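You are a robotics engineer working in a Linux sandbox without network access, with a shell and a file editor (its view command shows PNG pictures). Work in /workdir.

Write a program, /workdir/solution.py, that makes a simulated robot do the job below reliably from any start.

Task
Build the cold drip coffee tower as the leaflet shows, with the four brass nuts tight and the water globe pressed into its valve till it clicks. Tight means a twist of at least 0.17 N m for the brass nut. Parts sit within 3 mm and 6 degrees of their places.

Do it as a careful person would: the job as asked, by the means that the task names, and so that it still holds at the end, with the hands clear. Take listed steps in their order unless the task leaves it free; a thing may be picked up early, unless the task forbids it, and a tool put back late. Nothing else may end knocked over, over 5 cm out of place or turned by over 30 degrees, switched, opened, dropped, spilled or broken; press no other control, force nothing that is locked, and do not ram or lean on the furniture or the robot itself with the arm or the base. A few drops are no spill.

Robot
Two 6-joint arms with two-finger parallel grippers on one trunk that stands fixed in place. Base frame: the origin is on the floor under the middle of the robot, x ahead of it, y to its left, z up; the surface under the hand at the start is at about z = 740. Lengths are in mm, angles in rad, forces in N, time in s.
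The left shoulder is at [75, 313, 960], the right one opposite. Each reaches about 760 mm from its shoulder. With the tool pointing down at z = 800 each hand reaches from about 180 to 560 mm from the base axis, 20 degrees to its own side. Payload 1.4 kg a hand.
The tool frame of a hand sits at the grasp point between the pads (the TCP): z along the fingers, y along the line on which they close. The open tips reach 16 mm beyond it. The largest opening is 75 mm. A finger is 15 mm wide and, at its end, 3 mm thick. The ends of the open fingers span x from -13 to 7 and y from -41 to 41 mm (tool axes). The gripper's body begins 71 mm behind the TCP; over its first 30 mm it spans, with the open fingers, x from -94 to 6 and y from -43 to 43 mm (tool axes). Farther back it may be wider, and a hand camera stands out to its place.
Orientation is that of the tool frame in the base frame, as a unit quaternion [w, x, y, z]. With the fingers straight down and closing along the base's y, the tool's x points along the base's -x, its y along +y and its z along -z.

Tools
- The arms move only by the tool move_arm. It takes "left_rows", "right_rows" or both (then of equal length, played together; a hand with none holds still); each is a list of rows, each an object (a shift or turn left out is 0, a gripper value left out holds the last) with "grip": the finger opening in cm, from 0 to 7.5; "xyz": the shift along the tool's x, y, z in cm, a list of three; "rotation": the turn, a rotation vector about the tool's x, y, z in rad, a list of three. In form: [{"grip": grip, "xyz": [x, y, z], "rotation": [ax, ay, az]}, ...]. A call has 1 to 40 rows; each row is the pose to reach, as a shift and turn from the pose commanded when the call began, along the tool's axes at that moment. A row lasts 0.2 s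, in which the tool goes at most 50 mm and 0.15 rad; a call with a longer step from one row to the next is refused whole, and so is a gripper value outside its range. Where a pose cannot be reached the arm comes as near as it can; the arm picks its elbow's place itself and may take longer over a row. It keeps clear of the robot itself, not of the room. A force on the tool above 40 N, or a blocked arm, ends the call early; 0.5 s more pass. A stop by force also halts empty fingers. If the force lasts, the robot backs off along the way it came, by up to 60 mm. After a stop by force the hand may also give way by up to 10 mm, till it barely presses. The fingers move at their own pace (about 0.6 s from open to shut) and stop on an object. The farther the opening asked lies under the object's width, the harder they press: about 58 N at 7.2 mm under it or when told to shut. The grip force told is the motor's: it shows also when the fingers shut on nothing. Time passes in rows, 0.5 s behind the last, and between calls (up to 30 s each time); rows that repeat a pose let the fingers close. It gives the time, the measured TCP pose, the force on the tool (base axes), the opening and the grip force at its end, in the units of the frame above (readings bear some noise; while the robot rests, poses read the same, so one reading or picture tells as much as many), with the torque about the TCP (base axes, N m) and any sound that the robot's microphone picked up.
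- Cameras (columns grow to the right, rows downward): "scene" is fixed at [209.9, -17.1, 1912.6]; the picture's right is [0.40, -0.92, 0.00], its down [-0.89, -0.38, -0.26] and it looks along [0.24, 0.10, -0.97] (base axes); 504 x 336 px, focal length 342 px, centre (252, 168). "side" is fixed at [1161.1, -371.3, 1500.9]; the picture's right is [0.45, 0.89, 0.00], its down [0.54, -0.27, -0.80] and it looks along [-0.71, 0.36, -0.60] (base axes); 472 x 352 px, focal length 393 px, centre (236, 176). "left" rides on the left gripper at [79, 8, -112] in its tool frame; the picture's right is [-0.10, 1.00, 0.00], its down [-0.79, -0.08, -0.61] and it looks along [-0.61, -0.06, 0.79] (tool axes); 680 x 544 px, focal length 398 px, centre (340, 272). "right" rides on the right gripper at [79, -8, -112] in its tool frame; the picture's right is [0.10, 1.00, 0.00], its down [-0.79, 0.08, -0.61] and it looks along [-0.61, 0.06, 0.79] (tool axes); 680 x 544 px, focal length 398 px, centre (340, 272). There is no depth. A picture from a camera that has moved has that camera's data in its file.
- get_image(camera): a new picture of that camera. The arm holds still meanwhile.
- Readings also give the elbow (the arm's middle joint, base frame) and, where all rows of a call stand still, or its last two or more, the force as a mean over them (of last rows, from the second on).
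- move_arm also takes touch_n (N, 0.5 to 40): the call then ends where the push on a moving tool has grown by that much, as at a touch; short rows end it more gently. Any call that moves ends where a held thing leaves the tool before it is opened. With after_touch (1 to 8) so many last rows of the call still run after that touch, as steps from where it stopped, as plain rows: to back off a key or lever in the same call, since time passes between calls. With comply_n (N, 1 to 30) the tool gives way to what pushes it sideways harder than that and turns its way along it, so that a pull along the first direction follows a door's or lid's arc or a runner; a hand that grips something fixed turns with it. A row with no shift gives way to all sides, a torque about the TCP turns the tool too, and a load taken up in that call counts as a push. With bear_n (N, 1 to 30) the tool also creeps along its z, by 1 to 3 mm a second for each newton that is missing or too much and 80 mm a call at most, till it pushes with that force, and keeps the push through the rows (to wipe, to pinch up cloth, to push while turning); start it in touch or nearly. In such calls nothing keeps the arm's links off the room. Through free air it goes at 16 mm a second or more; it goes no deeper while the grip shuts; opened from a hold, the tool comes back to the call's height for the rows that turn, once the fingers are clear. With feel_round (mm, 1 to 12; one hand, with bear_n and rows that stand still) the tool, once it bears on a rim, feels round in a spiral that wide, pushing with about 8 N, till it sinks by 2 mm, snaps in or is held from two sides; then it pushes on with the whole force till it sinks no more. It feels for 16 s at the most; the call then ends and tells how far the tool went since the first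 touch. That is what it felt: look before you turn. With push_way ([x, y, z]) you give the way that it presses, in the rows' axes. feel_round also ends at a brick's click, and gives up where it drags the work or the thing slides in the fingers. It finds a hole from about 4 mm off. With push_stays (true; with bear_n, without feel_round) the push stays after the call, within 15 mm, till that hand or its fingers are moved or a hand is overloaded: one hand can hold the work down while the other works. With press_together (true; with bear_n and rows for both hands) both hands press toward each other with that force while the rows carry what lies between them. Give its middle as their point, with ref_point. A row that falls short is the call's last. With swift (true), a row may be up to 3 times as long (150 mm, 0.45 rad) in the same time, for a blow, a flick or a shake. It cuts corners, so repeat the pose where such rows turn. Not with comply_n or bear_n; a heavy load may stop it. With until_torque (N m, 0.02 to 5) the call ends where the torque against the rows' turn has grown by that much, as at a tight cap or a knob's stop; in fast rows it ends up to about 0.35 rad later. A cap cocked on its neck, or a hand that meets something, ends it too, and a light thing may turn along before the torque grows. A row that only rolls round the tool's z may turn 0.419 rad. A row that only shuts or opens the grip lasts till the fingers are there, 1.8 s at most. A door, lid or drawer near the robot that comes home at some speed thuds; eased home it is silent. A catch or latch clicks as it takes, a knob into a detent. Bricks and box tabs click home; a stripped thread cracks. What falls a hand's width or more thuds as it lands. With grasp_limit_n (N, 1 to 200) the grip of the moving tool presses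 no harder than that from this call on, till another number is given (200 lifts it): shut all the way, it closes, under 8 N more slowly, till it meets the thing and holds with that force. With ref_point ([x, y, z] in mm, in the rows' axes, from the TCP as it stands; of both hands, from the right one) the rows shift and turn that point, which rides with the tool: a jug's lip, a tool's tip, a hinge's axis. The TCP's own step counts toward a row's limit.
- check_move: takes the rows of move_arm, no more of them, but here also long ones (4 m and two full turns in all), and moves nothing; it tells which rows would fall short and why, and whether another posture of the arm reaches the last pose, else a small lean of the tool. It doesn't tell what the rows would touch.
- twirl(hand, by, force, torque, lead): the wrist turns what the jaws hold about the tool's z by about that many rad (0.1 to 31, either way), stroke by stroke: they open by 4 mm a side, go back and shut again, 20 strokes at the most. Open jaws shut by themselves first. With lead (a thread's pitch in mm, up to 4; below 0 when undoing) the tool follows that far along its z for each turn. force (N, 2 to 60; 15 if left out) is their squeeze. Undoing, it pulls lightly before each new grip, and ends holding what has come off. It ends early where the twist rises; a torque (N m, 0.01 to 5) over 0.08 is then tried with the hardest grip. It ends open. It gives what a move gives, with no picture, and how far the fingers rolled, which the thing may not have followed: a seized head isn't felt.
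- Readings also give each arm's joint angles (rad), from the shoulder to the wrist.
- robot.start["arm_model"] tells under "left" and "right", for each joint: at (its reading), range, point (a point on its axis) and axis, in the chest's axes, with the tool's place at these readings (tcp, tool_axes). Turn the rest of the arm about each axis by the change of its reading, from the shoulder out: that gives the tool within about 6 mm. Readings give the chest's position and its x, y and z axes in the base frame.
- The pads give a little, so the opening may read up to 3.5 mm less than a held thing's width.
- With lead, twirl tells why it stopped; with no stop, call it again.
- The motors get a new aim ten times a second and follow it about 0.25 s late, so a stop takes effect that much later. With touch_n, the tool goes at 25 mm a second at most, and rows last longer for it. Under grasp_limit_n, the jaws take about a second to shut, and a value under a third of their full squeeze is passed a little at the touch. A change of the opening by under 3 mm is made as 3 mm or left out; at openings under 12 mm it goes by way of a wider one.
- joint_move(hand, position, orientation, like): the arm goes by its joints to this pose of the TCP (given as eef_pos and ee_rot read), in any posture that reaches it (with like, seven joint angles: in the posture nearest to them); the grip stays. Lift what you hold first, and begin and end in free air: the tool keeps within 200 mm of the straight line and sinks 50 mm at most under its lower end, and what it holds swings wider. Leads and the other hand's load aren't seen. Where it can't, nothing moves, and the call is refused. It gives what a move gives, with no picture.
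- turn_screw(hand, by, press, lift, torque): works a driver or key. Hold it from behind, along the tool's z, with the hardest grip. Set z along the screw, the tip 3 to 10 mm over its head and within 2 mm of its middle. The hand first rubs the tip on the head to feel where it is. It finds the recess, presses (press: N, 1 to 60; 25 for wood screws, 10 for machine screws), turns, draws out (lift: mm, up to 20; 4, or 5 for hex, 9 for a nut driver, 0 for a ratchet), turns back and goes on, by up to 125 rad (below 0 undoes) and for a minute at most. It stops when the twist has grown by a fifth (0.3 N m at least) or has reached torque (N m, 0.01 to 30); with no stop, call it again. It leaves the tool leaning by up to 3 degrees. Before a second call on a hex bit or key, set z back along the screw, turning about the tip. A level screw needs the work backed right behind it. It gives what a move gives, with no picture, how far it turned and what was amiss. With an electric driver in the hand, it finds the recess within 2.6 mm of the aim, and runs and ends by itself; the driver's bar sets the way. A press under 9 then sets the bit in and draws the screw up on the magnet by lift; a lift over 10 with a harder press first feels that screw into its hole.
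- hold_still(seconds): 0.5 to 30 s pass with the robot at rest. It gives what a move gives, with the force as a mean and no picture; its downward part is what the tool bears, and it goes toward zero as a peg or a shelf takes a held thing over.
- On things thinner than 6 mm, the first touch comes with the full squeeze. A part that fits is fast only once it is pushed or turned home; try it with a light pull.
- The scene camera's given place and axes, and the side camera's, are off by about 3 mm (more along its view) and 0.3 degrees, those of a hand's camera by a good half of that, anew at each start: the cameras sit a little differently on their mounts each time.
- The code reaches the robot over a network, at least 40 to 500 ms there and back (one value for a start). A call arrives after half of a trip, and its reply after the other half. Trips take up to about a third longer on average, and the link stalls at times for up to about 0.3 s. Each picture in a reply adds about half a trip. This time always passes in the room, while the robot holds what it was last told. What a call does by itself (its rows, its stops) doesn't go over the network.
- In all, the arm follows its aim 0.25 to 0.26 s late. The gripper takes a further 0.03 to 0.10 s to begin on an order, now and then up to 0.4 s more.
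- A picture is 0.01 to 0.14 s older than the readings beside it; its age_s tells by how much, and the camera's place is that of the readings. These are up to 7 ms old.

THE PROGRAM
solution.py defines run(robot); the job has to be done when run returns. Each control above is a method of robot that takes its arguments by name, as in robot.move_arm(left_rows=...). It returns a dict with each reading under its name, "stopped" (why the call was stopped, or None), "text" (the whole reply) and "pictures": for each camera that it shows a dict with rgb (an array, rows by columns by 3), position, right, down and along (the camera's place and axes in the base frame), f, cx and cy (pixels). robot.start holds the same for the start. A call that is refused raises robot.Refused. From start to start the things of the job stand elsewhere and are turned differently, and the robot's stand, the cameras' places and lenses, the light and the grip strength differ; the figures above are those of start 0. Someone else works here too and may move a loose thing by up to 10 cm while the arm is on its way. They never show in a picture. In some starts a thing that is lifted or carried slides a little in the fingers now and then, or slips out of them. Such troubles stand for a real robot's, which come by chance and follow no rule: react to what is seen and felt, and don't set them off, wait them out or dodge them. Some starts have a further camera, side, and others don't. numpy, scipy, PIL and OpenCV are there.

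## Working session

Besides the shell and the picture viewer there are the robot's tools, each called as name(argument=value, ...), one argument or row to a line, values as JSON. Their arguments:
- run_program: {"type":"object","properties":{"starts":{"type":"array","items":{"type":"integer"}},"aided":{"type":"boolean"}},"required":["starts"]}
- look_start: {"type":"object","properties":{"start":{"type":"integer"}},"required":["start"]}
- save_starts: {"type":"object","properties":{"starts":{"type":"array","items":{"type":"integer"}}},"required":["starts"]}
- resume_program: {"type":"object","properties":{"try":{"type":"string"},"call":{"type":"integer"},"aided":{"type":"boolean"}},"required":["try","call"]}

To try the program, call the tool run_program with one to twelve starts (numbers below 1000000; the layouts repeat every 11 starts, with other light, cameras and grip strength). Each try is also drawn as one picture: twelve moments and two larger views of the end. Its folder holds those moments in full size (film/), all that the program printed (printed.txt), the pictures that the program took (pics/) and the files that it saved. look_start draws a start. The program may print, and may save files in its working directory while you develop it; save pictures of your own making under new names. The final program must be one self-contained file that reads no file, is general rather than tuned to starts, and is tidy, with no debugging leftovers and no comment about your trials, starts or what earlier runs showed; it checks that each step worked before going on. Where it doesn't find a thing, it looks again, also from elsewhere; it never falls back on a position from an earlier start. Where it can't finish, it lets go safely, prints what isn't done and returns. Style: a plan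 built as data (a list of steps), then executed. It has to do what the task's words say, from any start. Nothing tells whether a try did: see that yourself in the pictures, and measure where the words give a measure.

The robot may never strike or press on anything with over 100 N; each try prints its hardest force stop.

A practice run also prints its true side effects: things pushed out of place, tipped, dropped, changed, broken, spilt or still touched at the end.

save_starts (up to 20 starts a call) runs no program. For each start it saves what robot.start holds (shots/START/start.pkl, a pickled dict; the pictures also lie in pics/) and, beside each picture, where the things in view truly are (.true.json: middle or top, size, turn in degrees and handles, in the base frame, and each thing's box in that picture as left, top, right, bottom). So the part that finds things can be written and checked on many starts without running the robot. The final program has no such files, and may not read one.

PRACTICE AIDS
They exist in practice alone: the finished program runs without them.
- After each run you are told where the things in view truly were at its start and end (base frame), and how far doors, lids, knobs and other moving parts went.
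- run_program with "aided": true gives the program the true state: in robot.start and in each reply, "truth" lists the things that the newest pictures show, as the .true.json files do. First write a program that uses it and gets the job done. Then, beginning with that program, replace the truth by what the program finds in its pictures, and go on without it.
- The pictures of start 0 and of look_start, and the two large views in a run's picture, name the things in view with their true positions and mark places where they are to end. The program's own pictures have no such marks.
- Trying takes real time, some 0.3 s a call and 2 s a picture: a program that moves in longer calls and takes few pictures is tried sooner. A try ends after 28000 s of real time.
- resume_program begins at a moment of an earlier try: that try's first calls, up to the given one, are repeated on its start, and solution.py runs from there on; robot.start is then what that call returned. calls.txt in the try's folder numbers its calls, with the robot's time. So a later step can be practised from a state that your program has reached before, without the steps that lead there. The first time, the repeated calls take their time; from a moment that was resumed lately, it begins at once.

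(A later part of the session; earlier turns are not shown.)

```bash
cd /workdir; cat src/j_base.py src/k_nuts.py; cat runs/035_start68/out.txt | cut -c1-200 | head -60
```

```text
# ------------------------------------------------------------- bringing the base within reach

SITE, SITE_YAW = np.array([412.0, 0.0, TABLE]), -1.05
GYRATION = 75.0


def facing(base):
    """The base's pose with its long axis to the robot's right, as the leaflet has it."""
    return base.pose() @ at(0, 0, 0, np.pi * (base.pose()[1, 0] > 0))


def towed(T, pin, end):
    """The poses that the base goes through when a point of it is pulled straight to a place."""
    poses, way = [T], end - apply(T, pin)
    n = int(np.linalg.norm(way) / 12) + 1
    for _ in range(n):
        x, y, _ = T[:3, :3] @ pin
        R = rz((x * way[1] - y * way[0]) / n / (GYRATION ** 2 + pin @ pin)) @ T[:3, :3]
        T = pose(R, apply(T, pin) + way / n - R @ pin)
        poses.append(T)
    return poses


def pinches(corner):
    """Tool poses in the base's frame with one fingertip in a corner hole and the other on a side next to it."""
    x, y, _ = corner
    for tilt, heading in itertools.product(np.radians((30, 37, 44, 51)), np.arange(4) * np.pi / 2):
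        wall = (x, np.sign(y) * 56.3) if abs(np.cos(heading)) > 0.5 else (np.sign(x) * 81.3, y)
        tip = at(*wall, 22.6 - 5.5 * np.sin(2 * tilt), heading) @ at(-5.5 * np.cos(2 * tilt), 0, 0)
        yield tip @ hand_pose((0, 0, 0), 0, tilt) @ at(-7, 0, -16)


def choose_pinch(world, corner, track, obstacles):
    """The cost, arm and tool pose that suit a tow best."""
    best = np.inf, None, None
    for arm, grip in itertools.product(world.arms.values(), pinches(corner)):
        cost = 0.0
        for T in (track[0], track[-1], track[len(track) // 2]):
            cost += strain(arm, T @ grip, 30, 19, obstacles, best[0] - cost) if cost < best[0] else np.inf
        best = (cost, arm, grip) if cost < best[0] else best
    return best


def plan_tow(world, base):
    """Up to two pulls, each a corner and the base's track, that bring the base nearest to the site. Nuts are ignored."""
    start, skin = facing(base), base.shape.skin()[::3]
    plans = [[]]
    for offset, (first, second) in itertools.product(box(range(0, 120, 14), range(-56, 70, 14), (0,)), itertools.permutations(CORNERS[1::2])):
        site = at(*SITE + offset, SITE_YAW)
        whole = towed(start, first, apply(site, first))
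        plans.append([(first, whole)])
        plans += [[(first, whole[:k + 1]), (second, towed(whole[k], second, apply(site, second)))] for k in range(2, len(whole), 3)]

    def cost(plan):
        end = plan[-1][1][-1] if plan else start
        return np.linalg.norm(end[:3, 3] - SITE) / 12 + abs(yaw_of(end) - SITE_YAW) / 0.2 + 2 * len(plan)

    obstacles = world.obstacles(but=[base, *world.all("nut")])
    things = world.obstacles(but=[base, world.table, *world.all("nut")])
    for plan in sorted(plans, key=cost):
        points = np.array([apply(T, skin) for T in [start] + [T for _, track in plan for T in track]])
        room = clearances(points, things)
        free = points[-1, :, 0].min() > world.edge - 15 and room[-1] > 18 and room.min() > min(room[0] - 4, 8)
        if not plan or (free and all(choose_pinch(world, *pull, obstacles)[0] < np.inf for pull in plan)):
            return plan


def tow(world, base, corner, track):
    """Takes the base by the wall of a corner hole and pulls it, letting it swing in behind."""
    cost, arm, grip = choose_pinch(world, corner, track, world.obstacles(but=[base]))
    if cost == np.inf:
        raise Trouble("the base is out of reach")
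    note("drag", arm.side, cost, np.degrees(np.arccos(-grip[2, 2])), grip[:3, 3], track[-1][:2, 3], np.degrees(yaw_of(track[-1])))
    pin = apply(grip, (7, 0, 16)) * (1, 1, 0)
    end = apply(track[-1], pin)
    arm.travel(shifted(facing(base) @ grip, 35 * UP), grip=18.5)
    base.loosen(NUDGED)
    if base not in world.look(arm.side, base):
        raise base.missed()
    arm.line(shifted(facing(base) @ grip, 11 * UP), step=5)
    world.look(arm.side, base)
    arm.settle(shifted(facing(base) @ grip, 11 * UP), TIPS, 1.0)
    arm.line(facing(base) @ grip, step=2.5)
    arm.shake(facing(base) @ grip, -3 * UP)
    arm.send([arm.command] * 3, grip=0)
    note("pinch", arm.opening, (arm.pose() - facing(base) @ grip)[:3, 3])
    force, held, left = 5.0, 8 < arm.opening < 14, [np.inf] * 3
    for _ in range(len(track) + 3):
        way = end - apply(facing(base), pin)
        left.append(np.linalg.norm(way))
        if not held or left[-1] < 7 or left[-1] > left[-4] - 5:
            break
        poses, in_hand = [T @ grip for T in towed(facing(base), pin, end)[1:3]], inv(arm.pose()) @ base.pose()
        arm.line(*poses, step=5, push=force * unit(way) - 3 * UP)
        lag = poses[-1][:3, 3] - arm.pose()[:3, 3]
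        force, held = np.clip(force + 0.2 * lag @ unit(way), 2, 14), arm.opening > 8
        if held:
            T = arm.pose() @ in_hand
            base.put(None, at(*T[:2, 3], TABLE, yaw_of(T)), [3, 3, 0.15, 0.001, 0.001, 0.05])
            held = base in world.look(arm.side, base) and (arm.pose() - base.pose() @ grip)[2, 3] < 7
            note("slip", force, arm.opening, (arm.pose() - facing(base) @ grip)[:3, 3], facing(base)[:2, 3], np.degrees(yaw_of(facing(base))))
    arm.grip(18.5)
    arm.rise(35, step=6)
    base.loosen(4 * NUDGED)
    if base not in world.look(arm.side, base):
        raise base.missed()
    note("base at", base.pose()[:3, 3], np.degrees(yaw_of(facing(base))))


def bring_base(world):
    """Pulls the base to where the hands can reach the top of the tower."""
    base, arm = world.all("base")[0], world.loaded_arm()
    if arm:
        put_back(world, arm)
        take_stock(world)
    for _ in range(6):
        plan, start = plan_tow(world, base), base.middle()
        if not plan:
            break
        lane = solids((base.shape, T) for _, track in plan for T in track)
        for nut in sorted(world.all("nut"), key=lambda nut: nut.middle()[0]):
            if clearances(np.array([[nut.middle()]]), lane)[0] < 35:
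                set_aside(world, nut, lane=lane)
        glance(world)
        tow(world, base, *plan[0])
        if apart(base.middle(), start) < 8 and apart(base.middle(), SITE) < 45:
            break
    base.turn_about(facing(base))
    base.home = None, base.T
    return base


# ---------------------------------------------------------------------------------- the nuts

PITCH, THREAD = 1.0, 6.4
CLEAR, LIGHT = 38.0, 20.5       # openings
TIGHT, AIMED = 0.35, 0.45       # N m as read, which includes about 0.1 of the joints' friction


class Swing:
    """A hand that turns a nut. It can't point straight down on top of the tower, so it leans and swings about the nut."""

    def __init__(self, world, nut):
        """Chooses the arm and tilt that give the widest stroke."""
        self.world, self.nut, self.middle, choices = world, nut, 0.0, []
        obstacles, turns = world.obstacles(but=[nut]), np.arange(-1.5, 1.51, 0.05)
        for self.arm, self.tilt in itertools.product(world.arms.values(), np.radians((30, 37, 44, 51, 58))):
            for free, run in itertools.groupby(turns, lambda turn: self.free(turn, obstacles)):
                run = list(run)
                half = min((run[-1] - run[0]) / 2 - 0.03, 1.15)
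                if free and half > 0.25:
                    choices.append((half - 0.6 * self.tilt, self.arm.side, self.tilt, np.mean(run), half))
        if not choices:
            raise Trouble("no hand can turn the nut")
        _, side, self.tilt, self.middle, self.half = max(choices)
        self.arm = world.arms[side]
        note("swing", side, np.degrees(self.tilt), self.middle, self.half)

    def pose(self, turn, lift=0.0):
        point = apply(self.nut.pose(), (0, 0, 8.3 + lift))
        radial = np.arctan2(*(point - shoulder(self.arm.side))[1::-1])
        return hand_pose(point, radial + self.middle + turn, self.tilt) @ at(*-TIPS)

    def free(self, turn, obstacles):
        q, room = self.arm.model.solve(self.pose(turn, 3))
        return room > 0.07 and self.arm.clearance([q], obstacles, which=np.s_[1:4])[0] > 14

    def joints(self, turns):
        return [self.arm.reach(self.pose(turn)) for turn in turns]

    def go(self, turn):
        now = yaw_of(self.arm.pose() @ inv(self.pose(0)))
        self.arm.follow(self.joints(np.linspace(now, turn, int(abs(turn - now) / 0.12) + 4)[1:]))

    def leave(self):
        self.go(0)
        self.arm.line(self.pose(0, 25), step=8)

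    def see(self):
        """Looks how high the nut is on its stud. Returns whether it is there."""
        nut, side = self.nut, self.arm.side
        self.world.look(side)
        for sway in (0.25, 1.0):
            nut.put(nut.carrier, at(0, 0, nut.T[2, 3]), [sway, sway, 1.2, 0.004, 0.004, 0.01])
            if self.world.observe(side, nut):
                note("thread", nut.T[:3, 3], sway)
                return True
        return False

    def run_down(self, count, lowest):
        """Makes so many strokes with a light grip, which slips, or walks off the nut, once that is home."""
        arm, nut = self.arm, self.nut
        self.go(self.half)
        commands, grips = [arm.command], [CLEAR]
        for _ in range(count):
            nut.T[2, 3] = max(nut.T[2, 3] - PITCH * self.half / np.pi, lowest)
            for way, rows, push, grip in ((1, 13, -UP, LIGHT), (-1, 10, 0 * UP, CLEAR)):
                qs = self.joints(way * self.half * np.cos(np.linspace(0, np.pi, rows)))
                commands += commands[-1:] + arm.leading(qs[0], qs[1:], push)[:-1]
                grips += [grip] * rows
        stopped = arm.send(commands[1:] + commands[-1:], grip=grips[1:] + [CLEAR], swift=True)["stopped"]
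        if stopped and "left the tool" not in stopped:
            raise Trouble("the hand was stopped at a nut")
        if stopped:
            arm.grip(CLEAR)
            self.go(self.half)

    def wrench(self):
        """Turns the nut with the full grip, a little at a time, if and as far as it resists. Returns the most that it took."""
        arm, twists = self.arm, [0.0]
        turns = np.arange(min(self.half, 0.6), -self.half, -0.05)
        self.go(turns[0])
        arm.shake(self.pose(turns[0]))
        arm.grip(0)
        for turn in turns[1:]:
            stopped = arm.send(arm.leading(arm.q, self.joints([turn]), twist=-1000 * max(twists[-1] - 0.1, 0)))["stopped"]
            twists.append((arm.torque - np.cross(arm.pose()[:3, :3] @ TIPS, arm.force) / 1000)[2])
            if stopped or twists[-1] > AIMED or len(twists) > 9 and max(twists[-4:]) < 0.19:
                break
        note("twists", np.array(twists), arm.force, arm.opening)
        if max(twists) > 0.25:
            # The pillar has turned along in its holes; going back a little centres it again.
            arm.follow(self.joints(turn + np.array([0.05, 0.1, 0.15])))
        arm.grip(CLEAR)
        return max(twists)


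def screw(world, name, pillar, seat):
    """Sets a nut on a pillar's stud and turns it till it is tight."""
    nut = fit(world, name, pillar, shifted(seat, THREAD * UP))
    swing, down, twist, tight = Swing(world, nut), seat[2, 3], 0.0, 0
    arm = swing.arm
    world.other(arm).park()
    arm.travel(swing.pose(0, 25), grip=CLEAR)
    if not swing.see():
        raise nut.missed()
    arm.line(swing.pose(0), step=5)
    for _ in range(16):
        if twist < 0.28:
            swing.run_down(int(np.clip((nut.T[2, 3] - down - 0.6) / PITCH * np.pi / swing.half, 3, 7)), down)
            if not swing.see():
                swing.leave()
                if not swing.see():
                    raise nut.missed()
                arm.line(swing.pose(0), step=5)
        twist = swing.wrench() if nut.T[2, 3] - down < 2 else 0.0
        tight += twist > TIGHT
        if twist > AIMED or tight > 1:
            swing.leave()
            return nut
    raise Trouble("a nut does not get tight")
      scene filter ok 0.85 s0 n136 d[-1.3  1.8 -1.4]
      scene base ok 0.91 s0 n584 d[-1.   0.6  1.1]
      scene base ok 0.91 s11 n609 d[-11.   33.1   0.7]
      scene base ok 0.55 s11 n614 d[-13.4 -32.2   2.1]
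      scene base ok 0.92 s0 n613 d[0.6 0.3 0.9]
      scene lid ok 0.87 s0 n174 d[ 1.5  0.3 -0.9]
      scene shelf ok 0.85 s1 n414 d[ 1.  -1.9  3.3]
      scene shelf ok 0.87 s0 n361 d[ 0.7 -0.9  0.7]
      scene shelf ok 0.51 s12 n413 d[-0.6 32.9  5.9]
      scene shelf ok 0.87 s0 n361 d[-0.1 -0.   0.7]
      scene shelf ok 0.85 s1 n414 d[ 1.2 -1.9  3.3]
      scene shelf NO 0.48 s12 n405 d[-0.3 33.2  5.3]
      scene shelf NO 0.45 s12 n218 d[  1.5 -33.3  -0.9]
      scene shelf ok 0.85 s1 n414 d[0.3 0.6 3.2]
      scene pillar rack ok 0.68 s0 n264 d[0.1 1.  1.1]
      scene pillar rack ok 0.57 s11 n264 d[30.7 -4.6 -1.8]
      scene pillar rack ok 0.67 s23 n264 d[ -5.5 -46.   -0.8]
      scene pillar rack ok 0.69 s0 n226 d[-0.   0.8 -0.1]
      scene glass rack ok 0.65 s1 n340 d[ 1.4  4.2 -0.9]
      scene glass rack ok 0.65 s0 n330 d[ 0.1  0.6 -0.5]
      scene carafe ok 0.90 s0 n152 d[-4.9  2.4 -1.2]
      scene nut ok 0.65 s0 n87 d[ 2.4  1.8 -0.4]
      scene nut ok 0.67 s0 n88 d[-2.9 -0.8 -0.2]
      scene nut ok 0.78 s0 n88 d[ 2.5  4.2 -0.4]
      scene nut ok 0.77 s0 n88 d[-0.2  5.3 -0.3]
      left base ok 0.75 s4 n592 d[ 4.1 -6.5 15.3]
      left shelf ok 0.84 s2 n162 d[1.9 1.6 0.7]
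      left glass rack ok 0.78 s2 n101 d[ 1.4 -2.5  1.2]
      left cup ok 0.79 s2 n107 d[-1.1  0.9  0.9]
      left base ok 0.74 s3 n544 d[ 0.6 -3.7 -0.4]
      left shelf ok 0.76 s3 n341 d[-1.3 -0.5  0.1]
      left pillar rack ok 0.72 s1 n212 d[-1.3 -2.1  1. ]
      left dark pillar ok 0.64 s15 n199 d[-0.5  1.3  1.8]
      left dark pillar ok 0.64 s4 n198 d[0.4 0.8 0. ]
      left carafe ok 0.86 s1 n39 d[ 2.6 -2.1  0.2]
      left nut ok 0.86 s0 n84 d[-1.1  0.1 -0. ]
      left nut ok 0.78 s0 n87 d[-0.7  0.3 -0.1]
      left nut ok 0.81 s2 n87 d[ 3.3  1.  -0.2]
      left shelf ok 0.84 s2 n346 d[-1.4  1.6  0.5]
      left shelf ok 0.76 s2 n278 d[-0.   3.6 -0.1]
      left base ok 0.82 s8 n214 d[ 1.7 -0.   0.1]
      right base ok 0.79 s2 n610 d[ 8.9  5.2 -2.8]
      right shelf ok 0.80 s3 n289 d[-1.3 -0.3  0.8]
      right shelf ok 0.71 s1 n254 d[ 0.3 -0.  -0.4]
      right dark pillar ok 0.65 s2 n192 d[-0.1  0.5  0.3]
      right pillar rack ok 0.83 s2 n166 d[-0.3  0.2 -0.4]
      right cup ok 0.77 s10 n75 d[-2.7  3.1 -0.6]
      right carafe NO 0.16 s1 n56 d[ 0.2 -0.6 -0.1]
      right nut ok 0.53 s8 n82 d[-1.2  0.8  0.6]
      right nut ok 0.50 s1 n81 d[-0.3  0.1  0.2]
      right nut ok 0.81 s0 n76 d[-0.1  0.   0.1]
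      right base ok 0.79 s11 n523 d[ 3.9 -6.4 -6.2]
      right glass rack ok 0.69 s3 n327 d[-1.8 -0.8  0.8]
      right shelf ok 0.83 s0 n331 d[ 0.2  0.3 -0.1]
      right shelf ok 0.83 s0 n307 d[-0.2  0.1  0. ]
      right filter ok 0.83 s3 n140 d[-0.9  3.5 -0.5]
      right lid ok 0.88 s0 n31 d[-1.5  0.1 -0. ]
      right cup ok 0.70 s1 n228 d[0.1 0.1 0.2]
      right valve ok 0.81 s0 n136 d[-0.1  0.3  0.1]
      right globe ok 0.56 s1 n185 d[-0.5 -0.1  0.1]
```

```bash
cd /workdir; grep -v "^      " runs/035_start68/out.txt | cut -c1-180 | head -30; ls runs/035_start68; cat dev/dry_lib.py; cat dev/t25.py; cat dev/t17.py; cat dev/x13.py dev/ld.py
```

```text
[22 t50] confirm filter [ 447.29 -248.36  777.95] 0.02 [1.64]
[26 t54] confirm carafe [ 449.49 -144.89  785.17] 0.0 [0.0]
[34 t75] confirm carafe [417.93 -56.85 785.13] 0.02 [1.49, 0.85, 0.3, -0.12]
[37 t84] aside right [ 486. -120.  740.] 0.0 0.0 
[37 t84] fit nut right 0.76 16.0 [-0.69 -1.2  19.79] 24 0.0
base: the nut is not where it should be
Traceback (most recent call last):
  File "solution.py", line 2237, in carry_out
    done[label] = skill(world, name, done[support], seat) if name else skill(world)
  File "solution.py", line 2067, in bring_base
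    set_aside(world, nut, lane=lane)
    ~~~~~~~~~^^^^^^^^^^^^^^^^^^^^^^^
  File "solution.py", line 1912, in set_aside
    pick(world, part, grip)
    ~~~~^^^^^^^^^^^^^^^^^^^
  File "solution.py", line 1613, in pick
    raise part.missed()
<run_path>.Trouble: the nut is not where it should be
[43 t100] MISHAP
[50 t122] confirm nut [454.82  -9.34 748.24] 0.0 [1.59, 1.1, 1.03, 0.99]
[52 t131] aside left [ 336. -110.  740.] 0.0 0.0 
[52 t131] fit nut left 0.75 44.0 [ 0.    6.9  17.72] 24 0.0
[57 t152] pick miss [-0.24 -0.74 -0.04] [-0.07  0.02 -0.07]
[58 t153] closed 22.6 [-0.58 -0.44 -0.71] [-0.09  0.05 -0.12]
[59 t155] lifted 22.6 [-0.7  0.  -2.8]
[59 t155] put down
[66 t172] gap [ 0.19 -2.33  1.99] 0 [-2.8  6.   3.7]
[67 t174] gap [-0.74 -3.35  1.52] 0 [ 1.3 -1.8  2.3]
[68 t177] gap [ 0.5  -2.27  1.43] end [-0.5  0.2  2. ]
[75 t194] confirm nut [ 337.27 -112.32  748.28] 0.0 [1.43, 0.93, 0.37, 0.36]
calls.txt
film
film.png
log.pkl
out.txt
pics
printed.txt
shots.pkl
solution.py
state_101_base.pkl
state_1055_mishap.pkl
state_1198_mishap.pkl
state_1230_valve.pkl
state_1263_globe.pkl
state_1319_lid.pkl
state_1322_hands_clear.pkl
state_133_carafe.pkl
state_166_dark_pillar_1.pkl
state_200_dark_pillar_3.pkl
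state_237_dark_pillar_2.pkl
state_265_dark_pillar_4.pkl
state_296_lower_shelf.pkl
state_307_mishap.pkl
state_343_cup.pkl
state_34_calibration.pkl
state_371_filter.pkl
state_39_mishap.pkl
state_400_pale_pillar_1.pkl
state_436_pale_pillar_3.pkl
state_465_pale_pillar_2.pkl
state_500_pale_pillar_4.pkl
state_537_upper_shelf.pkl
state_5_survey.pkl
state_665_mishap.pkl
state_794_mishap.pkl
state_927_mishap.pkl
"dry2.py seed rate start...: the plan from a checkpoint with perfect perception and injected misses; tests planners and recovery"
import sys,os,traceback
exec(open('ld.py').read())
from fake import Fake
seed,rate,V=0,0,1
def note(*a):
    if V and a[0] in('fit','aside','drag','base at','swing','nudge','put down'): print(f'  [{time.time()-T0:.0f}s t{R.t:.0f}]',*[round(float(x),2) if isinstance(x,(float,np.floating)) else x for x in a],flush=True)
keep=lambda *a:0
def mishap(w):
    e=sys.exc_info()[1];print('     ',[f.name for f in traceback.extract_tb(e.__traceback__)][1:],'' if isinstance(e,Trouble) else 'BUG '+repr(e),flush=True)
press=lambda arm:rng.random()>3*rate
Swing.wrench=lambda s:(s.go(-s.half*rng.random()),1)[1]
def _likeliest(w,name,part,g,least):
    W=TRUE.get(id(part))
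    if isinstance(g[0][1],ArmModel): return [(0,*g[0][1:])]
    return [(2,*g[0][1:])]
World.likeliest=_likeliest
TRUE={}
World.scores=lambda w,n,p:[float(rng.random()>rate)]*len(n)
glance=lambda w:0
strays=lambda *a:[]
candidates=lambda *a:[]
World.observe=lambda w,name,part,least=0:rng.random()>rate
World.look=lambda w,name,*wanted,but=0:list(w.parts) if rng.random()>rate else []
World.picture=lambda w,name:0
def _map(v,colour,cam,xs,ys,z): return np.ones((len(xs),len(ys)),np.float32)
View.colour_map=_map
find_knob=lambda *a:0
Arm.FRICTION=np.zeros(6);Arm.holding=lambda a,q,push=0,twist=0:q
def _grip(arm,opening):
    if opening==0: opening=arm.hold.width if arm.held else R.width
    arm.synchronise();return arm.send([arm.q],grip=opening)
Arm.grip=_grip
_pick=pick
def pick(w,body,g): R.width=g.hold.width;_pick(w,body,g)
def tow(w,base,corner,track): base.T=track[-1]
_ride=Arm.ride
def ride(arm,way,**k):
    if way is not None:
        obs,load=arm.world.obstacles(arm),arm.held and (arm.held.shape,arm.held.T)
        qs=np.vstack([np.linspace(a,b,int(arm.length(b-a)/8)+2) for a,b in zip(way[1:-2],way[2:-1])])
        g=arm.clearance(qs,obs,load=load);i=g.argmin();GAPS.append(g[i])
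        if g[i]<14:
            ds=[(arm.clearance([qs[i]],solids([(p.shape,p.pose())]),load=load)[0],p.name) for p in arm.world.parts if p is not arm.held]
            print(f'   skim {LABEL[0]} {arm.side} {g[i]:.0f} at {i}/{len(qs)} ends {g[0]:.0f} {g[-1]:.0f}',min(ds)[1],round(min(ds)[0]),arm.held and arm.held.name,[f.name for f in traceback.extract_stack()][-4:-1],flush=True)
    _ride(arm,way,**k)
Arm.ride=ride
exec(open('dry_lib.py').read())
T0=time.time();rng=np.random.default_rng(0);GAPS=[];LABEL=[0]
f=sorted(glob.glob('/workdir/runs/029_start56/state_*_mishap.pkl'),key=lambda f:int(f.split('state_')[1].split('_')[0]))[-1]
w,_=load(f);R=Fake(1);w.robot=R;w.edge=288.
for a in w.arms.values(): R.q[a.side]=a.command=a.q;R.w[a.side]=a.opening
cup=w.all('cup')[0];print(cup.middle(),np.degrees(lean_of(cup.pose())),cup.pose()[:3,2],w.furniture[2].hull.points.min(0))
sh=[p for p in w.all('shelf') if p.fitted][0]
try: fit(w,'cup',sh,at(0,0,12));print('ok')
except Trouble as e: print(e)
exec(open('ld.py').read())
ims=[]
for run,n,name in ((36,582,'valve'),(44,366,'cup'),(45,578,'pale pillar'),(46,716,'filter')):
    w,_=load(f'/workdir/runs/028_start{run}/state_{n}_mishap.pkl')
    part=[p for p in w.all(name) if not p.fitted and p.carrier is None][0]
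    g=snatch(w,part);print(run,g.cost,'gap',clearances(part.points()[None],w.obstacles(but=[part,w.table])))
    im=np.full((500,500,3),255,np.uint8);c=part.middle()
    for p in w.parts:
        for s in p.shape.solids:
            P=apply(p.pose(),s.hull.points);u=np.c_[250-(P[:,1]-c[1]),250-(P[:,0]-c[0])].astype(np.int32)
            cv2.polylines(im,[cv2.convexHull(u)],True,(0,0,255) if p is part else (0,0,0))
    ims.append(im[50:450,50:450])
cv2.imwrite('/workdir/v/a.png',np.hstack(ims))
_follow = Arm.follow
DROP = {}
def follow(self, qs, push=(0, 0, 0), **options):
    part = self.held
    if not part or not DROP.get(part.name) or sys._getframe(1).f_code.co_name != 'ride' or len(qs) < 14:
        return _follow(self, qs, push, **options)
    DROP[part.name] -= 1
    k = int(RNG.integers(2, 10)); wide = min(75, self.hold.width + 14)
    _follow(self, qs[:k + 2], grip=[0] * k + [wide] * 3)
    note('DROP', part.name, part.middle())
    self.send([self.command] * 5, grip=0)
    raise Trouble('drop failed')
Arm.follow = follow
@guarded
def run(robot):
    global RNG
    world, done = World(robot), {}
    RNG = np.random.default_rng(int(abs(robot.start['left_eef_pos'][0] * 1000 + robot.start['right_eef_pos'][0] * 10)))
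    DROP.update({name: int(RNG.random() < p) for name, p in dict(filter=.7, valve=.7, cup=.7, globe=.6, lid=.5, carafe=.4).items()})
    for step in PLAN:
        if step[0] in ('nut 2', 'nut 3', 'nut 4') or len(step) > 3 and step[3] not in done: continue
        globals()['ATTEMPTS'] = 5
        if not carry_out(world, done, *step):
            note('FAILED', step[0]); let_go(world)
            if step[0] not in ('carafe', 'cup', 'filter', 'lid', 'nut 1'): break
            if step[0] != 'nut 1':
                for part in world.all(step[2]): world.parts.remove(part)
    note('END', [s[0] for s in PLAN if s[0] not in done and s[0] not in ('nut 2', 'nut 3', 'nut 4')])
"loads a checkpoint offline"
import glob,sys,io,contextlib
exec(open('/workdir/dev/core.py').read()); exec(open('/workdir/dev/common.py').read())
class _T: n=0; clock=0
TAP=_T()
def state(run,label): return load(sorted(glob.glob(f'/workdir/runs/{run}/state_*_{label}.pkl'))[-1])
```

```bash
cd /workdir; cat src/f_arm.py src/g_room.py
```

```text
# ---------------------------------------------------------------------------------- the arms

def clearances(points, obstacles):
    """For each row of points, a lower bound of its distance from the obstacles, up to 60 mm."""
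    size = min(points.shape[1], 24)
    groups = points[:, np.minimum(np.arange(-(-points.shape[1] // size) * size), points.shape[1] - 1)].reshape(-1, size, 3)
    middles = groups.mean(1)
    spans = np.linalg.norm(groups - middles[:, None], axis=2).max(1)
    balls = np.array([np.r_[apply(T, solid.middle), solid.radius] for solid, T in obstacles]).reshape(-1, 4)
    near = cdist(balls[:, :3], middles) < balls[:, 3:] + spans + 60
    least = np.full(len(groups), 60.0)
    for k in np.flatnonzero(near.any(1)):
        solid, back, which = obstacles[k][0], inv(obstacles[k][1]), np.flatnonzero(near[k])
        which = which[solid.distance(apply(back, middles[which])) < spans[which] + least[which]]
        least[which] = np.minimum(least[which], solid.distance(apply(back, groups[which])).min(1))
    return least.reshape(len(points), -1).min(1)


def solids(pieces):
    return [(solid, T) for shape, T in pieces for solid in shape.solids]


def between(A, B, share):
    return pose(A[:3, :3] @ exp(share * log(inv(A) @ B))[:3, :3], A[:3, 3] + share * (B[:3, 3] - A[:3, 3]))


class Arm:
    """Moves one arm. Poses are true ones; joint vectors are readings, which lie off the command under load."""

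    FRICTION = np.array([4.4, 12.0, 9.0, 8.0, 6.8, 6.8]) / 1000
    STIFFNESS = np.array([80.0, 80, 80, 10, 10, 10]) * 1000
    LEVER = np.array([450.0, 450, 400, 300, 220, 150])
    MARGIN, CRUISE = 28.0, TABLE + 120

    def __init__(self, world, side):
        self.world, self.side, self.model = world, side, ArmModel(world.belief, side)
        self.camera = Body(world.belief, side, None, self.model, mount(side), [1.2] * 3 + [0.003] * 3)
        self.fingers, self.palm, self.wrist = {s: finger_shape(s) for s in (1, -1)}, palm_shape(side), wrist_shape()
        self.links = link_shape((0, 0, 0), (0, 0, UPPER_ARM)), link_shape((-30, 0, 0), FOREARM)
        self.held = self.hold = self.command = None
        self.in_step, self.parked, self.bias, self.tries = False, False, np.zeros(6), 0

    def read(self, reply):
        q = np.delete(reply[self.side + "_joint angles"], 2)
        tcp, S = forward(self.side, q)[:3, 3], screws(self.side, q)
        J = S[:3] + np.cross(S[3:].T, tcp).T
        self.model.moved_to(q + J.T @ np.linalg.solve(J @ J.T + 1e5 * np.eye(3), reply[self.side + "_eef_pos"] - tcp))
        self.opening, self.force = reply[self.side + "_gripper_width"], np.array(reply[self.side + "_ft_force"])
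        self.torque = np.array(reply[self.side + "_torque"])

    @property
    def q(self):
        return self.model.q

    def pose(self):
        return self.model.pose()

    def pieces(self, q=None, opening=None):
        """The shapes of the arm, from the shoulder out, with their poses."""
        F, half = self.model.frames(q), (self.opening if opening is None else opening) / 2
        return [(self.links[0], F[1]), (self.links[1], F[2]), (self.wrist, F[3]), (self.palm, F[6])] + \
               [(finger, F[6] @ at(0, s * half, 0)) for s, finger in self.fingers.items()]

    def clearance(self, qs, obstacles, opening=None, load=None, which=np.s_[1:]):
        """How far pieces of the arm and its load (a shape and its pose in the tool frame) stay from the obstacles."""
        rows = []
        for q in qs:
            pieces = self.pieces(q, opening)
            pieces = pieces[which] + ([(load[0], pieces[3][1] @ load[1])] if load else [])
            rows.append(np.vstack([apply(T, shape.skin()) for shape, T in pieces]))
        return clearances(np.array(rows), obstacles)

    def length(self, steps):
        """About how far the hand goes with these changes of the joints."""
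        return np.linalg.norm(steps * self.LEVER, axis=-1)

    def detours(self, ends, spread, rng):
        """Random postures over and beside the way between two, the nearest first. A load stays over the table."""
        tools = [forward(self.side, q) for q in ends]
        xs, ys = np.array([T[:2, 3] for T in tools]).T
        near, far = min(self.world.edge + 35 if self.held else 200, xs.min() - 1), xs.max() + 30
        poses = []
        for k, share in enumerate(np.r_[[0, 0, 1, 1] * 6, np.clip(rng.uniform(-0.2, 1.2, 50), 0, 1)]):
            T = forward(self.side, ends[0] + (ends[1] - ends[0]) * share)
            stray = spread * rng.uniform((-200, -130, 0, 0, -0.5, 0), (40, 130, 0, 0, 0.3, 0)) * (k % 2)
            poses.append(shifted(T, stray[:3] + spread * rng.uniform(0, 240) * UP) @ exp(stray * (0, 0, 0, 1, 1, 1)))
        solutions = [inverse(self.side, T) for T in poses if near < T[0, 3] < far and abs(T[1, 3]) < max(480, *abs(ys)) + 1]
        return sorted((q for q, room in solutions if room > 0.06), key=lambda q: self.length(q - ends).sum())

    def over(self, q, obstacles, load):
        """The posture straight over this one from which the hand can pass over things, as far as there is room for it."""
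        T, choices = self.model.pose(q), []
        for lift in max(self.CRUISE - T[2, 3], 0) + np.arange(0, 50, 12):
            above = self.reach(shifted(T, lift * UP), np.inf) if lift else q
            gaps = self.clearance(np.linspace(q, above, 5), obstacles, load=load)
            if gaps.min() > min(gaps[0] - 3, self.MARGIN):
                choices.append((min(gaps[-1], self.MARGIN + 3) - lift / 10, above))
        return max(choices, key=lambda choice: choice[0], default=(0, q))[1]

    def route(self, goal, rounds):
        """Waypoints from here to the goal that keep clear of everything; None if none are found."""
        obstacles, load = self.world.obstacles(self), self.held and (self.held.shape, self.held.T)
        ends = np.array([self.over(q, obstacles, load) for q in (self.q, goal)])
        slack, margin = self.clearance(ends, obstacles, load=load) - 3, self.MARGIN

        def clear(a, b):
            qs = np.linspace(a, b, int(self.length(b - a) / 18) + 4)
            away = self.length(qs[:, None] - ends)
            needed = np.minimum((slack + 0.1 * np.maximum(away - 100, 0.3 * away)).min(1), margin)
            return all((self.clearance(qs[k::4], obstacles, load=load) >= needed[k::4]).all() for k in (2, 0, 1, 3))

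        def shortened(way):
            skip = next((k for k in range(len(way) - 1, 1, -1) if clear(way[0], way[k])), 1)
            return way if len(way) < 3 else way[:1] + shortened(way[skip:])

        if clear(*ends):
            return [self.q, *ends, goal]
        trees, rng = ([[ends[0]]], [[ends[1]]]), np.random.default_rng(self.world.mishaps)
        for spread, leeway in ((0.4, 0), (0.7, 0), (1, 0), (1, 0), (1.3, 6), (1, 11), (1.3, 16))[:rounds]:
            margin = self.MARGIN - leeway
            for q in self.detours(ends, spread, rng):
                if self.clearance([q], obstacles, load=load)[0] > margin:
                    nearest = [sorted(tree, key=lambda way: self.length(way[-1] - q))[:2] for tree in trees]
                    ways = [next((way + [q] for way in near if clear(way[-1], q)), None) for near in nearest]
                    if all(ways):
                        return [self.q, *shortened(ways[0] + ways[1][-2::-1]), goal]
                    for tree, way in zip(trees, ways):
                        tree += [way] if way else []
        return None

    def send(self, commands, grip=None, **options):
        """Plays joint commands as rows, one for each (more where a step is too long), with one opening or one each."""
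        steps, last, pace = [], self.command, 3 if options.get("swift") else 1
        for q, opening in zip(commands, np.broadcast_to(grip, len(commands))):
            step = log(inv(forward(self.side, last)) @ forward(self.side, q))
            n = int(max(np.linalg.norm(step[:3]) / 44, np.linalg.norm(step[3:]) / 0.135) / pace) + 1
            steps += [(k, opening) for k in np.linspace(last, q, n + 1)[1:]]
            last = q
        for first in range(0, len(steps), 40):
            back, rows = inv(forward(self.side, self.command)), []
            for self.command, opening in steps[first:first + 40]:
                x = log(back @ forward(self.side, self.command))
                rows.append({"xyz": (x[:3] / 10).tolist(), "rotation": x[3:].tolist()})
                if opening is not None:
                    rows[-1]["grip"] = float(np.clip(opening, 0, 75)) / 10
            reply = self.world.call("move_arm", **{self.side + "_rows": rows}, **options)
            if reply["stopped"] or "out of reach" in reply["text"]:
                note("STOP", self.side, reply["stopped"], self.opening, self.force, reply.get("heard"))
                self.command, self.in_step = self.q, False
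                break
        if self.held and self.opening < self.hold.width - self.hold.slack - 1:
            part, self.held = self.held, None
            part.put(None, at(*part.middle()[:2], TABLE, yaw_of(part.pose())), ON_TABLE)
            part.doubted = True
            raise Trouble(f"the {part.name} slipped from the fingers")
        return reply

    def synchronise(self):
        """After a stop the robot's own command is unknown; this sets it to where the arm stands."""
        if not self.in_step:
            self.command, T = self.q, forward(self.side, self.q)
            with contextlib.suppress(self.world.robot.Refused):
                self.world.call("joint_move", hand=self.side, position=T[:3, 3].tolist(), like=np.insert(self.q, 2, 0).tolist(),
                                orientation=np.roll(Rotation.from_matrix(T[:3, :3]).as_quat(), 1).tolist())
            self.in_step = True

    def holding(self, q, push=(0, 0, 0), twist=0.0):
        """The command that holds the joints at q, with the load, while the load or the fingertips push and twist."""
        point, weight = (self.held.T[:3, 3], self.held.kind.weight) if self.held else (TIPS, 0)
        return q + self.bias + self.give(q, point, weight * UP + push, twist)

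    def give(self, q, point, force, twist=0.0):
        """How far the joints lag when a point of the tool exerts a force and a twist about the vertical."""
        true = q + self.model.joint_errors(q)
        moment = np.cross(apply(forward(self.side, true), point), force) + twist * UP
        return screws(self.side, true).T @ np.r_[force, moment] / self.STIFFNESS

    def leading(self, start, qs, push=(0, 0, 0), twist=0.0):
        """Commands that lead the joints through these readings, going beyond them by what the friction takes."""
        trail, commands = start, []
        for q in qs:
            trail = np.clip(trail, q - 0.002, q + 0.002)
            commands.append(self.holding(q, push, twist) + self.FRICTION * (q - trail) / 0.002)
        return commands + commands[-1:]

    def follow(self, qs, push=(0, 0, 0), **options):
        start = self.q
        reply = self.send(self.leading(start, qs, push), **options)
        if not np.any(push) and not reply["stopped"]:
            self.bias += 0.2 * np.clip(qs[-1] - self.q, -0.01, 0.01) * (np.abs(qs[-1] - start) > 0.02)
        return reply

    def shake(self, T, push=(0, 0, 0), twist=0.0):
        """Rocks the joints, less and less, so that their friction lets them come to rest at a pose."""
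        command, rock = self.holding(self.reach(T), push, twist), self.FRICTION * (1, 1, -1, -1, -1, 1)
        self.send([command] + [command + rock * size * (-1) ** k for k, size in enumerate(np.linspace(2.1, 1, 8))] + [command])

    def settle(self, T, point, within=0.7):
        """Brings a point of the tool to its place in free air as exactly as the joints allow."""
        for _ in range(3):
            self.shake(T)
            miss = apply(self.pose(), point) - apply(T, point)
            if np.linalg.norm(miss * (1, 1, 0.4)) < within:
                return
            self.bias += 0.6 * np.clip(self.reach(T) - self.q, -0.02, 0.02)

    def reach(self, T, leeway=0.0):
        """The joints for a pose; where that is beyond their limits, by no more than the leeway, the nearest ones."""
        q, room = self.model.solve(T)
        if room < 0.02 - leeway:
            raise Trouble(f"a place is beyond the {self.side} arm")
        errors = self.model.joint_errors(q)
        return np.clip(q, JOINT_LOW + 0.02 - np.minimum(errors, 0), JOINT_HIGH - 0.02 - np.maximum(errors, 0))

    def travel(self, T, **options):
        """Goes to a pose through free air; the other arm makes way if it has to."""
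        goal, other, way = self.reach(T), self.world.other(self), None
        if not other.parked and self.clearance([goal], solids(other.pieces()))[0] > 50:
            way = self.route(goal, 2)
        if way is None:
            other.park()
        self.ride(way or self.route(goal, 7), **options)

    def park(self):
        """Takes an empty hand to the side, out of the other arm's way and out of the scene camera's view."""
        if not (self.parked or self.held):
            s = -SIDE[self.side]
            swing = s * (1.4 if s * self.world.cameras["scene"].pose()[1, 3] > 600 else 0.9)
            self.ride(self.route(self.reach(hand_pose(shoulder(self.side) + rz(swing) @ (250, 0, 60), swing, 0.35)), 7))
            self.parked = True

    def ride(self, way, **options):
        if way is None:
            raise Trouble(f"no clear way for the {self.side} arm")
        self.synchronise()
        self.parked, qs = False, []
        for a, b in zip(way, way[1:]):
            n = int(self.length(b - a) / 45) + 3 * bool(np.any(a != b))
            qs += [a + (b - a) * (1 - np.cos(np.pi * k / n)) / 2 for k in range(1, n + 1)]
        if self.follow(qs, **options)["stopped"]:
            raise Trouble(f"the {self.side} arm was stopped on its way")

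    def line(self, *poses, step=12.0, leeway=0.0, **options):
        """Moves the tool along straight lines, by so many mm a row."""
        qs, A = [], self.pose()
        for B in poses:
            x = log(inv(A) @ B)
            n = int(max(np.linalg.norm(x[:3]), 150 * np.linalg.norm(x[3:])) / step) + 1
            qs += [self.reach(between(A, B, k / n), leeway) for k in range(1, n + 1)]
            A = B
        return self.follow(qs, **options)

    def rise(self, height, **options):
        self.synchronise()
        return self.line(shifted(self.pose(), height * UP), leeway=np.inf, **options)

    def back_off(self):
        """After a mishap, renews the hold on a load, or else frees the fingers from whatever they are at."""
        if self.held:
            self.grip(0)
        elif self.clearance([self.q], self.world.obstacles(self), which=np.s_[4:])[0] < 12:
            self.grip(self.opening + 12)
            self.rise(25, step=6)

    def grip(self, opening):
        """Moves the fingers while the joints are at ease."""
        self.synchronise()
        return self.send([self.holding(self.q)] * 3, grip=opening)


# ---------------------------------------------------------------------------------- the room

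# Spreads of a shift and a turn.
ON_TABLE = np.array([9, 9, 0.15, 0.001, 0.001, 0.06])
FALLEN = np.array([9, 9, 0.7, 0.02, 0.02, 0.22])
LEANING = np.array([9, 9, 7, 0.1, 0.1, 0.06])
NUDGED = np.array([0.7, 0.7, 0, 0, 0, 0.005])
SEATED = np.array([0.5, 0.5, 0.4, 0.004, 0.004, 0.01])
ASKEW = np.array([3, 3, 5, 0.05, 0.05, 0.05])
IN_RACK = np.array([0.5, 0.5, 0.2, 0.006, 0.006, 0.02])
IN_HAND = np.array([0.8, 0.4, 0.8, 0.008, 0.02, 0.008])
SLID = np.array([0.8, 0.8, 1.6, 0.022, 0.022, 0.008])
FLOOR = np.diag(np.square([0.12, 0.12, 0.12, 0.001, 0.001, 0.001]))


class World:
    """The robot, its cameras and the things on the table."""

    def __init__(self, robot):
        self.robot, self.belief, self.parts, self.mishaps = robot, Belief(), [], 0
        self.arms = {side: Arm(self, side) for side in SIDE}
        self.views = {name: View(picture) for name, picture in robot.start["pictures"].items()}
        self.cameras = {name: self.arms[name].camera if name in SIDE else
                        Body(self.belief, name, None, None, view.place, [3, 3, 5] + [0.005] * 3)
                        for name, view in self.views.items()}
        self.table = Solid(box((-200, 1500), (-1200, 1200), (TABLE - 300, TABLE)))
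        self.furniture = [self.table, Solid(box((-100, 115), (-420, 420), (TABLE, 1010)))]
        self.edge = self.views["scene"].table_edge(self.cameras["scene"].pose())
        for arm in self.arms.values():
            arm.read(robot.start)

    def call(self, name, **arguments):
        reply = getattr(self.robot, name)(**arguments)
        for arm in self.arms.values() if "left_eef_pos" in reply else ():
            arm.read(reply)
        return reply

    def add(self, name, carrier, T, sigma):
        self.parts.append(Part(self.belief, name, carrier, T, sigma))
        return self.parts[-1]

    def all(self, *names):
        return [part for part in self.parts if part.name in names]

    def other(self, arm):
        return next(other for other in self.arms.values() if other is not arm)

    def loaded_arm(self):
        return next((arm for arm in self.arms.values() if arm.held), None)

    def park(self):
        for arm in sorted(self.arms.values(), key=lambda arm: -arm.pose()[2, 3]):
            arm.park()

    def arm_pieces(self):
        return [piece for arm in self.arms.values() for piece in arm.pieces()]

    def obstacles(self, arm=None, but=()):
        """Solids with their poses; with an arm, those that it could hit, the other arm among them."""
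        pieces = [(part.shape, part.pose()) for part in self.parts if part not in but and not (arm and part is arm.held)]
        pieces += self.other(arm).pieces() if arm else []
        return [(solid, np.eye(4)) for solid in self.furniture if solid not in but] + solids(pieces)

    def screens(self, camera, part, arms=None):
        """What may hide a part from a camera at this pose; arms, if given, are their pieces."""
        pieces = [(other.shape, other.pose()) for other in self.parts if other is not part]
        pieces += arms or self.arm_pieces()
        back = inv(camera)
        middle = apply(back, part.middle())
        size = np.linalg.norm(part.points() - part.middle(), axis=1).max() + 40
        screens = [(solid, back @ T) for solid, T in solids(pieces) if solid.opaque]
        points = np.array([apply(T, solid.middle) for solid, T in screens])
        shares = np.clip(points @ middle / (middle @ middle), 0, 1)
        apart = np.linalg.norm(points - np.outer(shares, middle), axis=1) - shares * size
        return [screen for screen, gap in zip(screens, apart) if gap < screen[0].radius]

    def in_sight(self, name, part, camera=None, arms=None):
        """The points along a part's edges that a camera should see."""
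        camera = self.cameras[name].pose() if camera is None else camera
        edges = self.views[name].visible(part.shape, inv(camera) @ part.pose(), self.screens(camera, part, arms))
        return apply(part.pose(), edges[:, :3])

    def picture(self, name):
        self.views[name] = View(self.call("get_image", camera=name)["pictures"][name], self.views[name])

    def seek(self, name, part, least):
        """Looks for a part in a camera's last picture. Returns the fit, if it scores enough, and how it depends on the filter's state."""
        camera, W = self.cameras[name], part.pose()
        H = adjoint(inv(W)) @ (part.jacobian() - camera.jacobian())
        screens = self.screens(camera.pose(), part)
        fit = self.views[name].search(part.shape, inv(camera.pose()) @ W, H @ self.belief.P @ H.T + FLOOR, screens)
        report(self.views[name], camera, part, fit, screens)
        return (fit if fit and fit.score >= least and fit.surprise < 40 else None), H

    def scores(self, names, part):
        return [fit.score if fit else 0.0 for fit, _ in (self.seek(name, part, 0) for name in names)]

    def observe(self, name, part, least=0.0):
        """Looks for a part in a camera's last picture and lets the filter learn from it. Returns whether it was found."""
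        fit, H = self.seek(name, part, max(least, part.kind.least))
        if not fit:
            return False
        ray = fit.points.mean(0) - inv(fit.X)[:3, 3]
        size = np.sqrt(np.linalg.eigvalsh(np.cov(fit.points.T))[1] + 1)
        depth = np.r_[ray * np.linalg.norm(ray) / self.views[name].f * 0.15 / size, 0, 0, 0]
        share = min(1.0, 60 / len(fit.points))
        self.belief.update(H, fit.info * share, fit.pull * share, FLOOR + np.outer(depth, depth))
        return True

    def make_out(self, names, part):
        """Observes a part if the first of these cameras, or all of them together, show it well enough. Returns whether they do."""
        scores = self.scores(names, part)
        return bool(max(scores[0], np.mean(scores)) >= part.kind.least and sum(self.observe(name, part) for name in names))

    def look(self, name, *wanted, but=None):
        """Takes a picture, gets its bearings from the large things in it, and returns the parts that it found."""
        self.picture(name)
        marks = [part for part in self.parts if part.kind.landmark and part not in (*wanted, but)
                 and not part.root().doubted and not part.doubted and not isinstance(part.carrier, ArmModel)]
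        marks = sorted(((len(self.in_sight(name, part)), part) for part in marks), key=lambda mark: -mark[0])
        return [part for count, part in marks[:5] if count > 60 and self.observe(name, part, 0.52)] + \
               [part for part in wanted if self.observe(name, part)]

    def likeliest(self, name, part, guesses, least):
        """Tries rival guesses at a part's place on a camera's last picture, and returns them bettered, the best first.

        A guess is its score so far, a carrier, a pose on it, and that pose's spread.
        """
        before, tried = (part.carrier, part.T, self.belief.P.copy()), []
        for score, carrier, T, sigma in guesses:
            part.put(carrier, T, sigma)
            fit = self.seek(name, part, least)[0]
            if fit:
                score, T = score + fit.score - 0.004 * fit.surprise, T @ exp(self.belief.P[part.span, part.span] @ fit.tug)
            tried.append((score, carrier, T, sigma))
        part.carrier, part.T, self.belief.P = before
        return sorted(tried, key=lambda guess: -guess[0])
```

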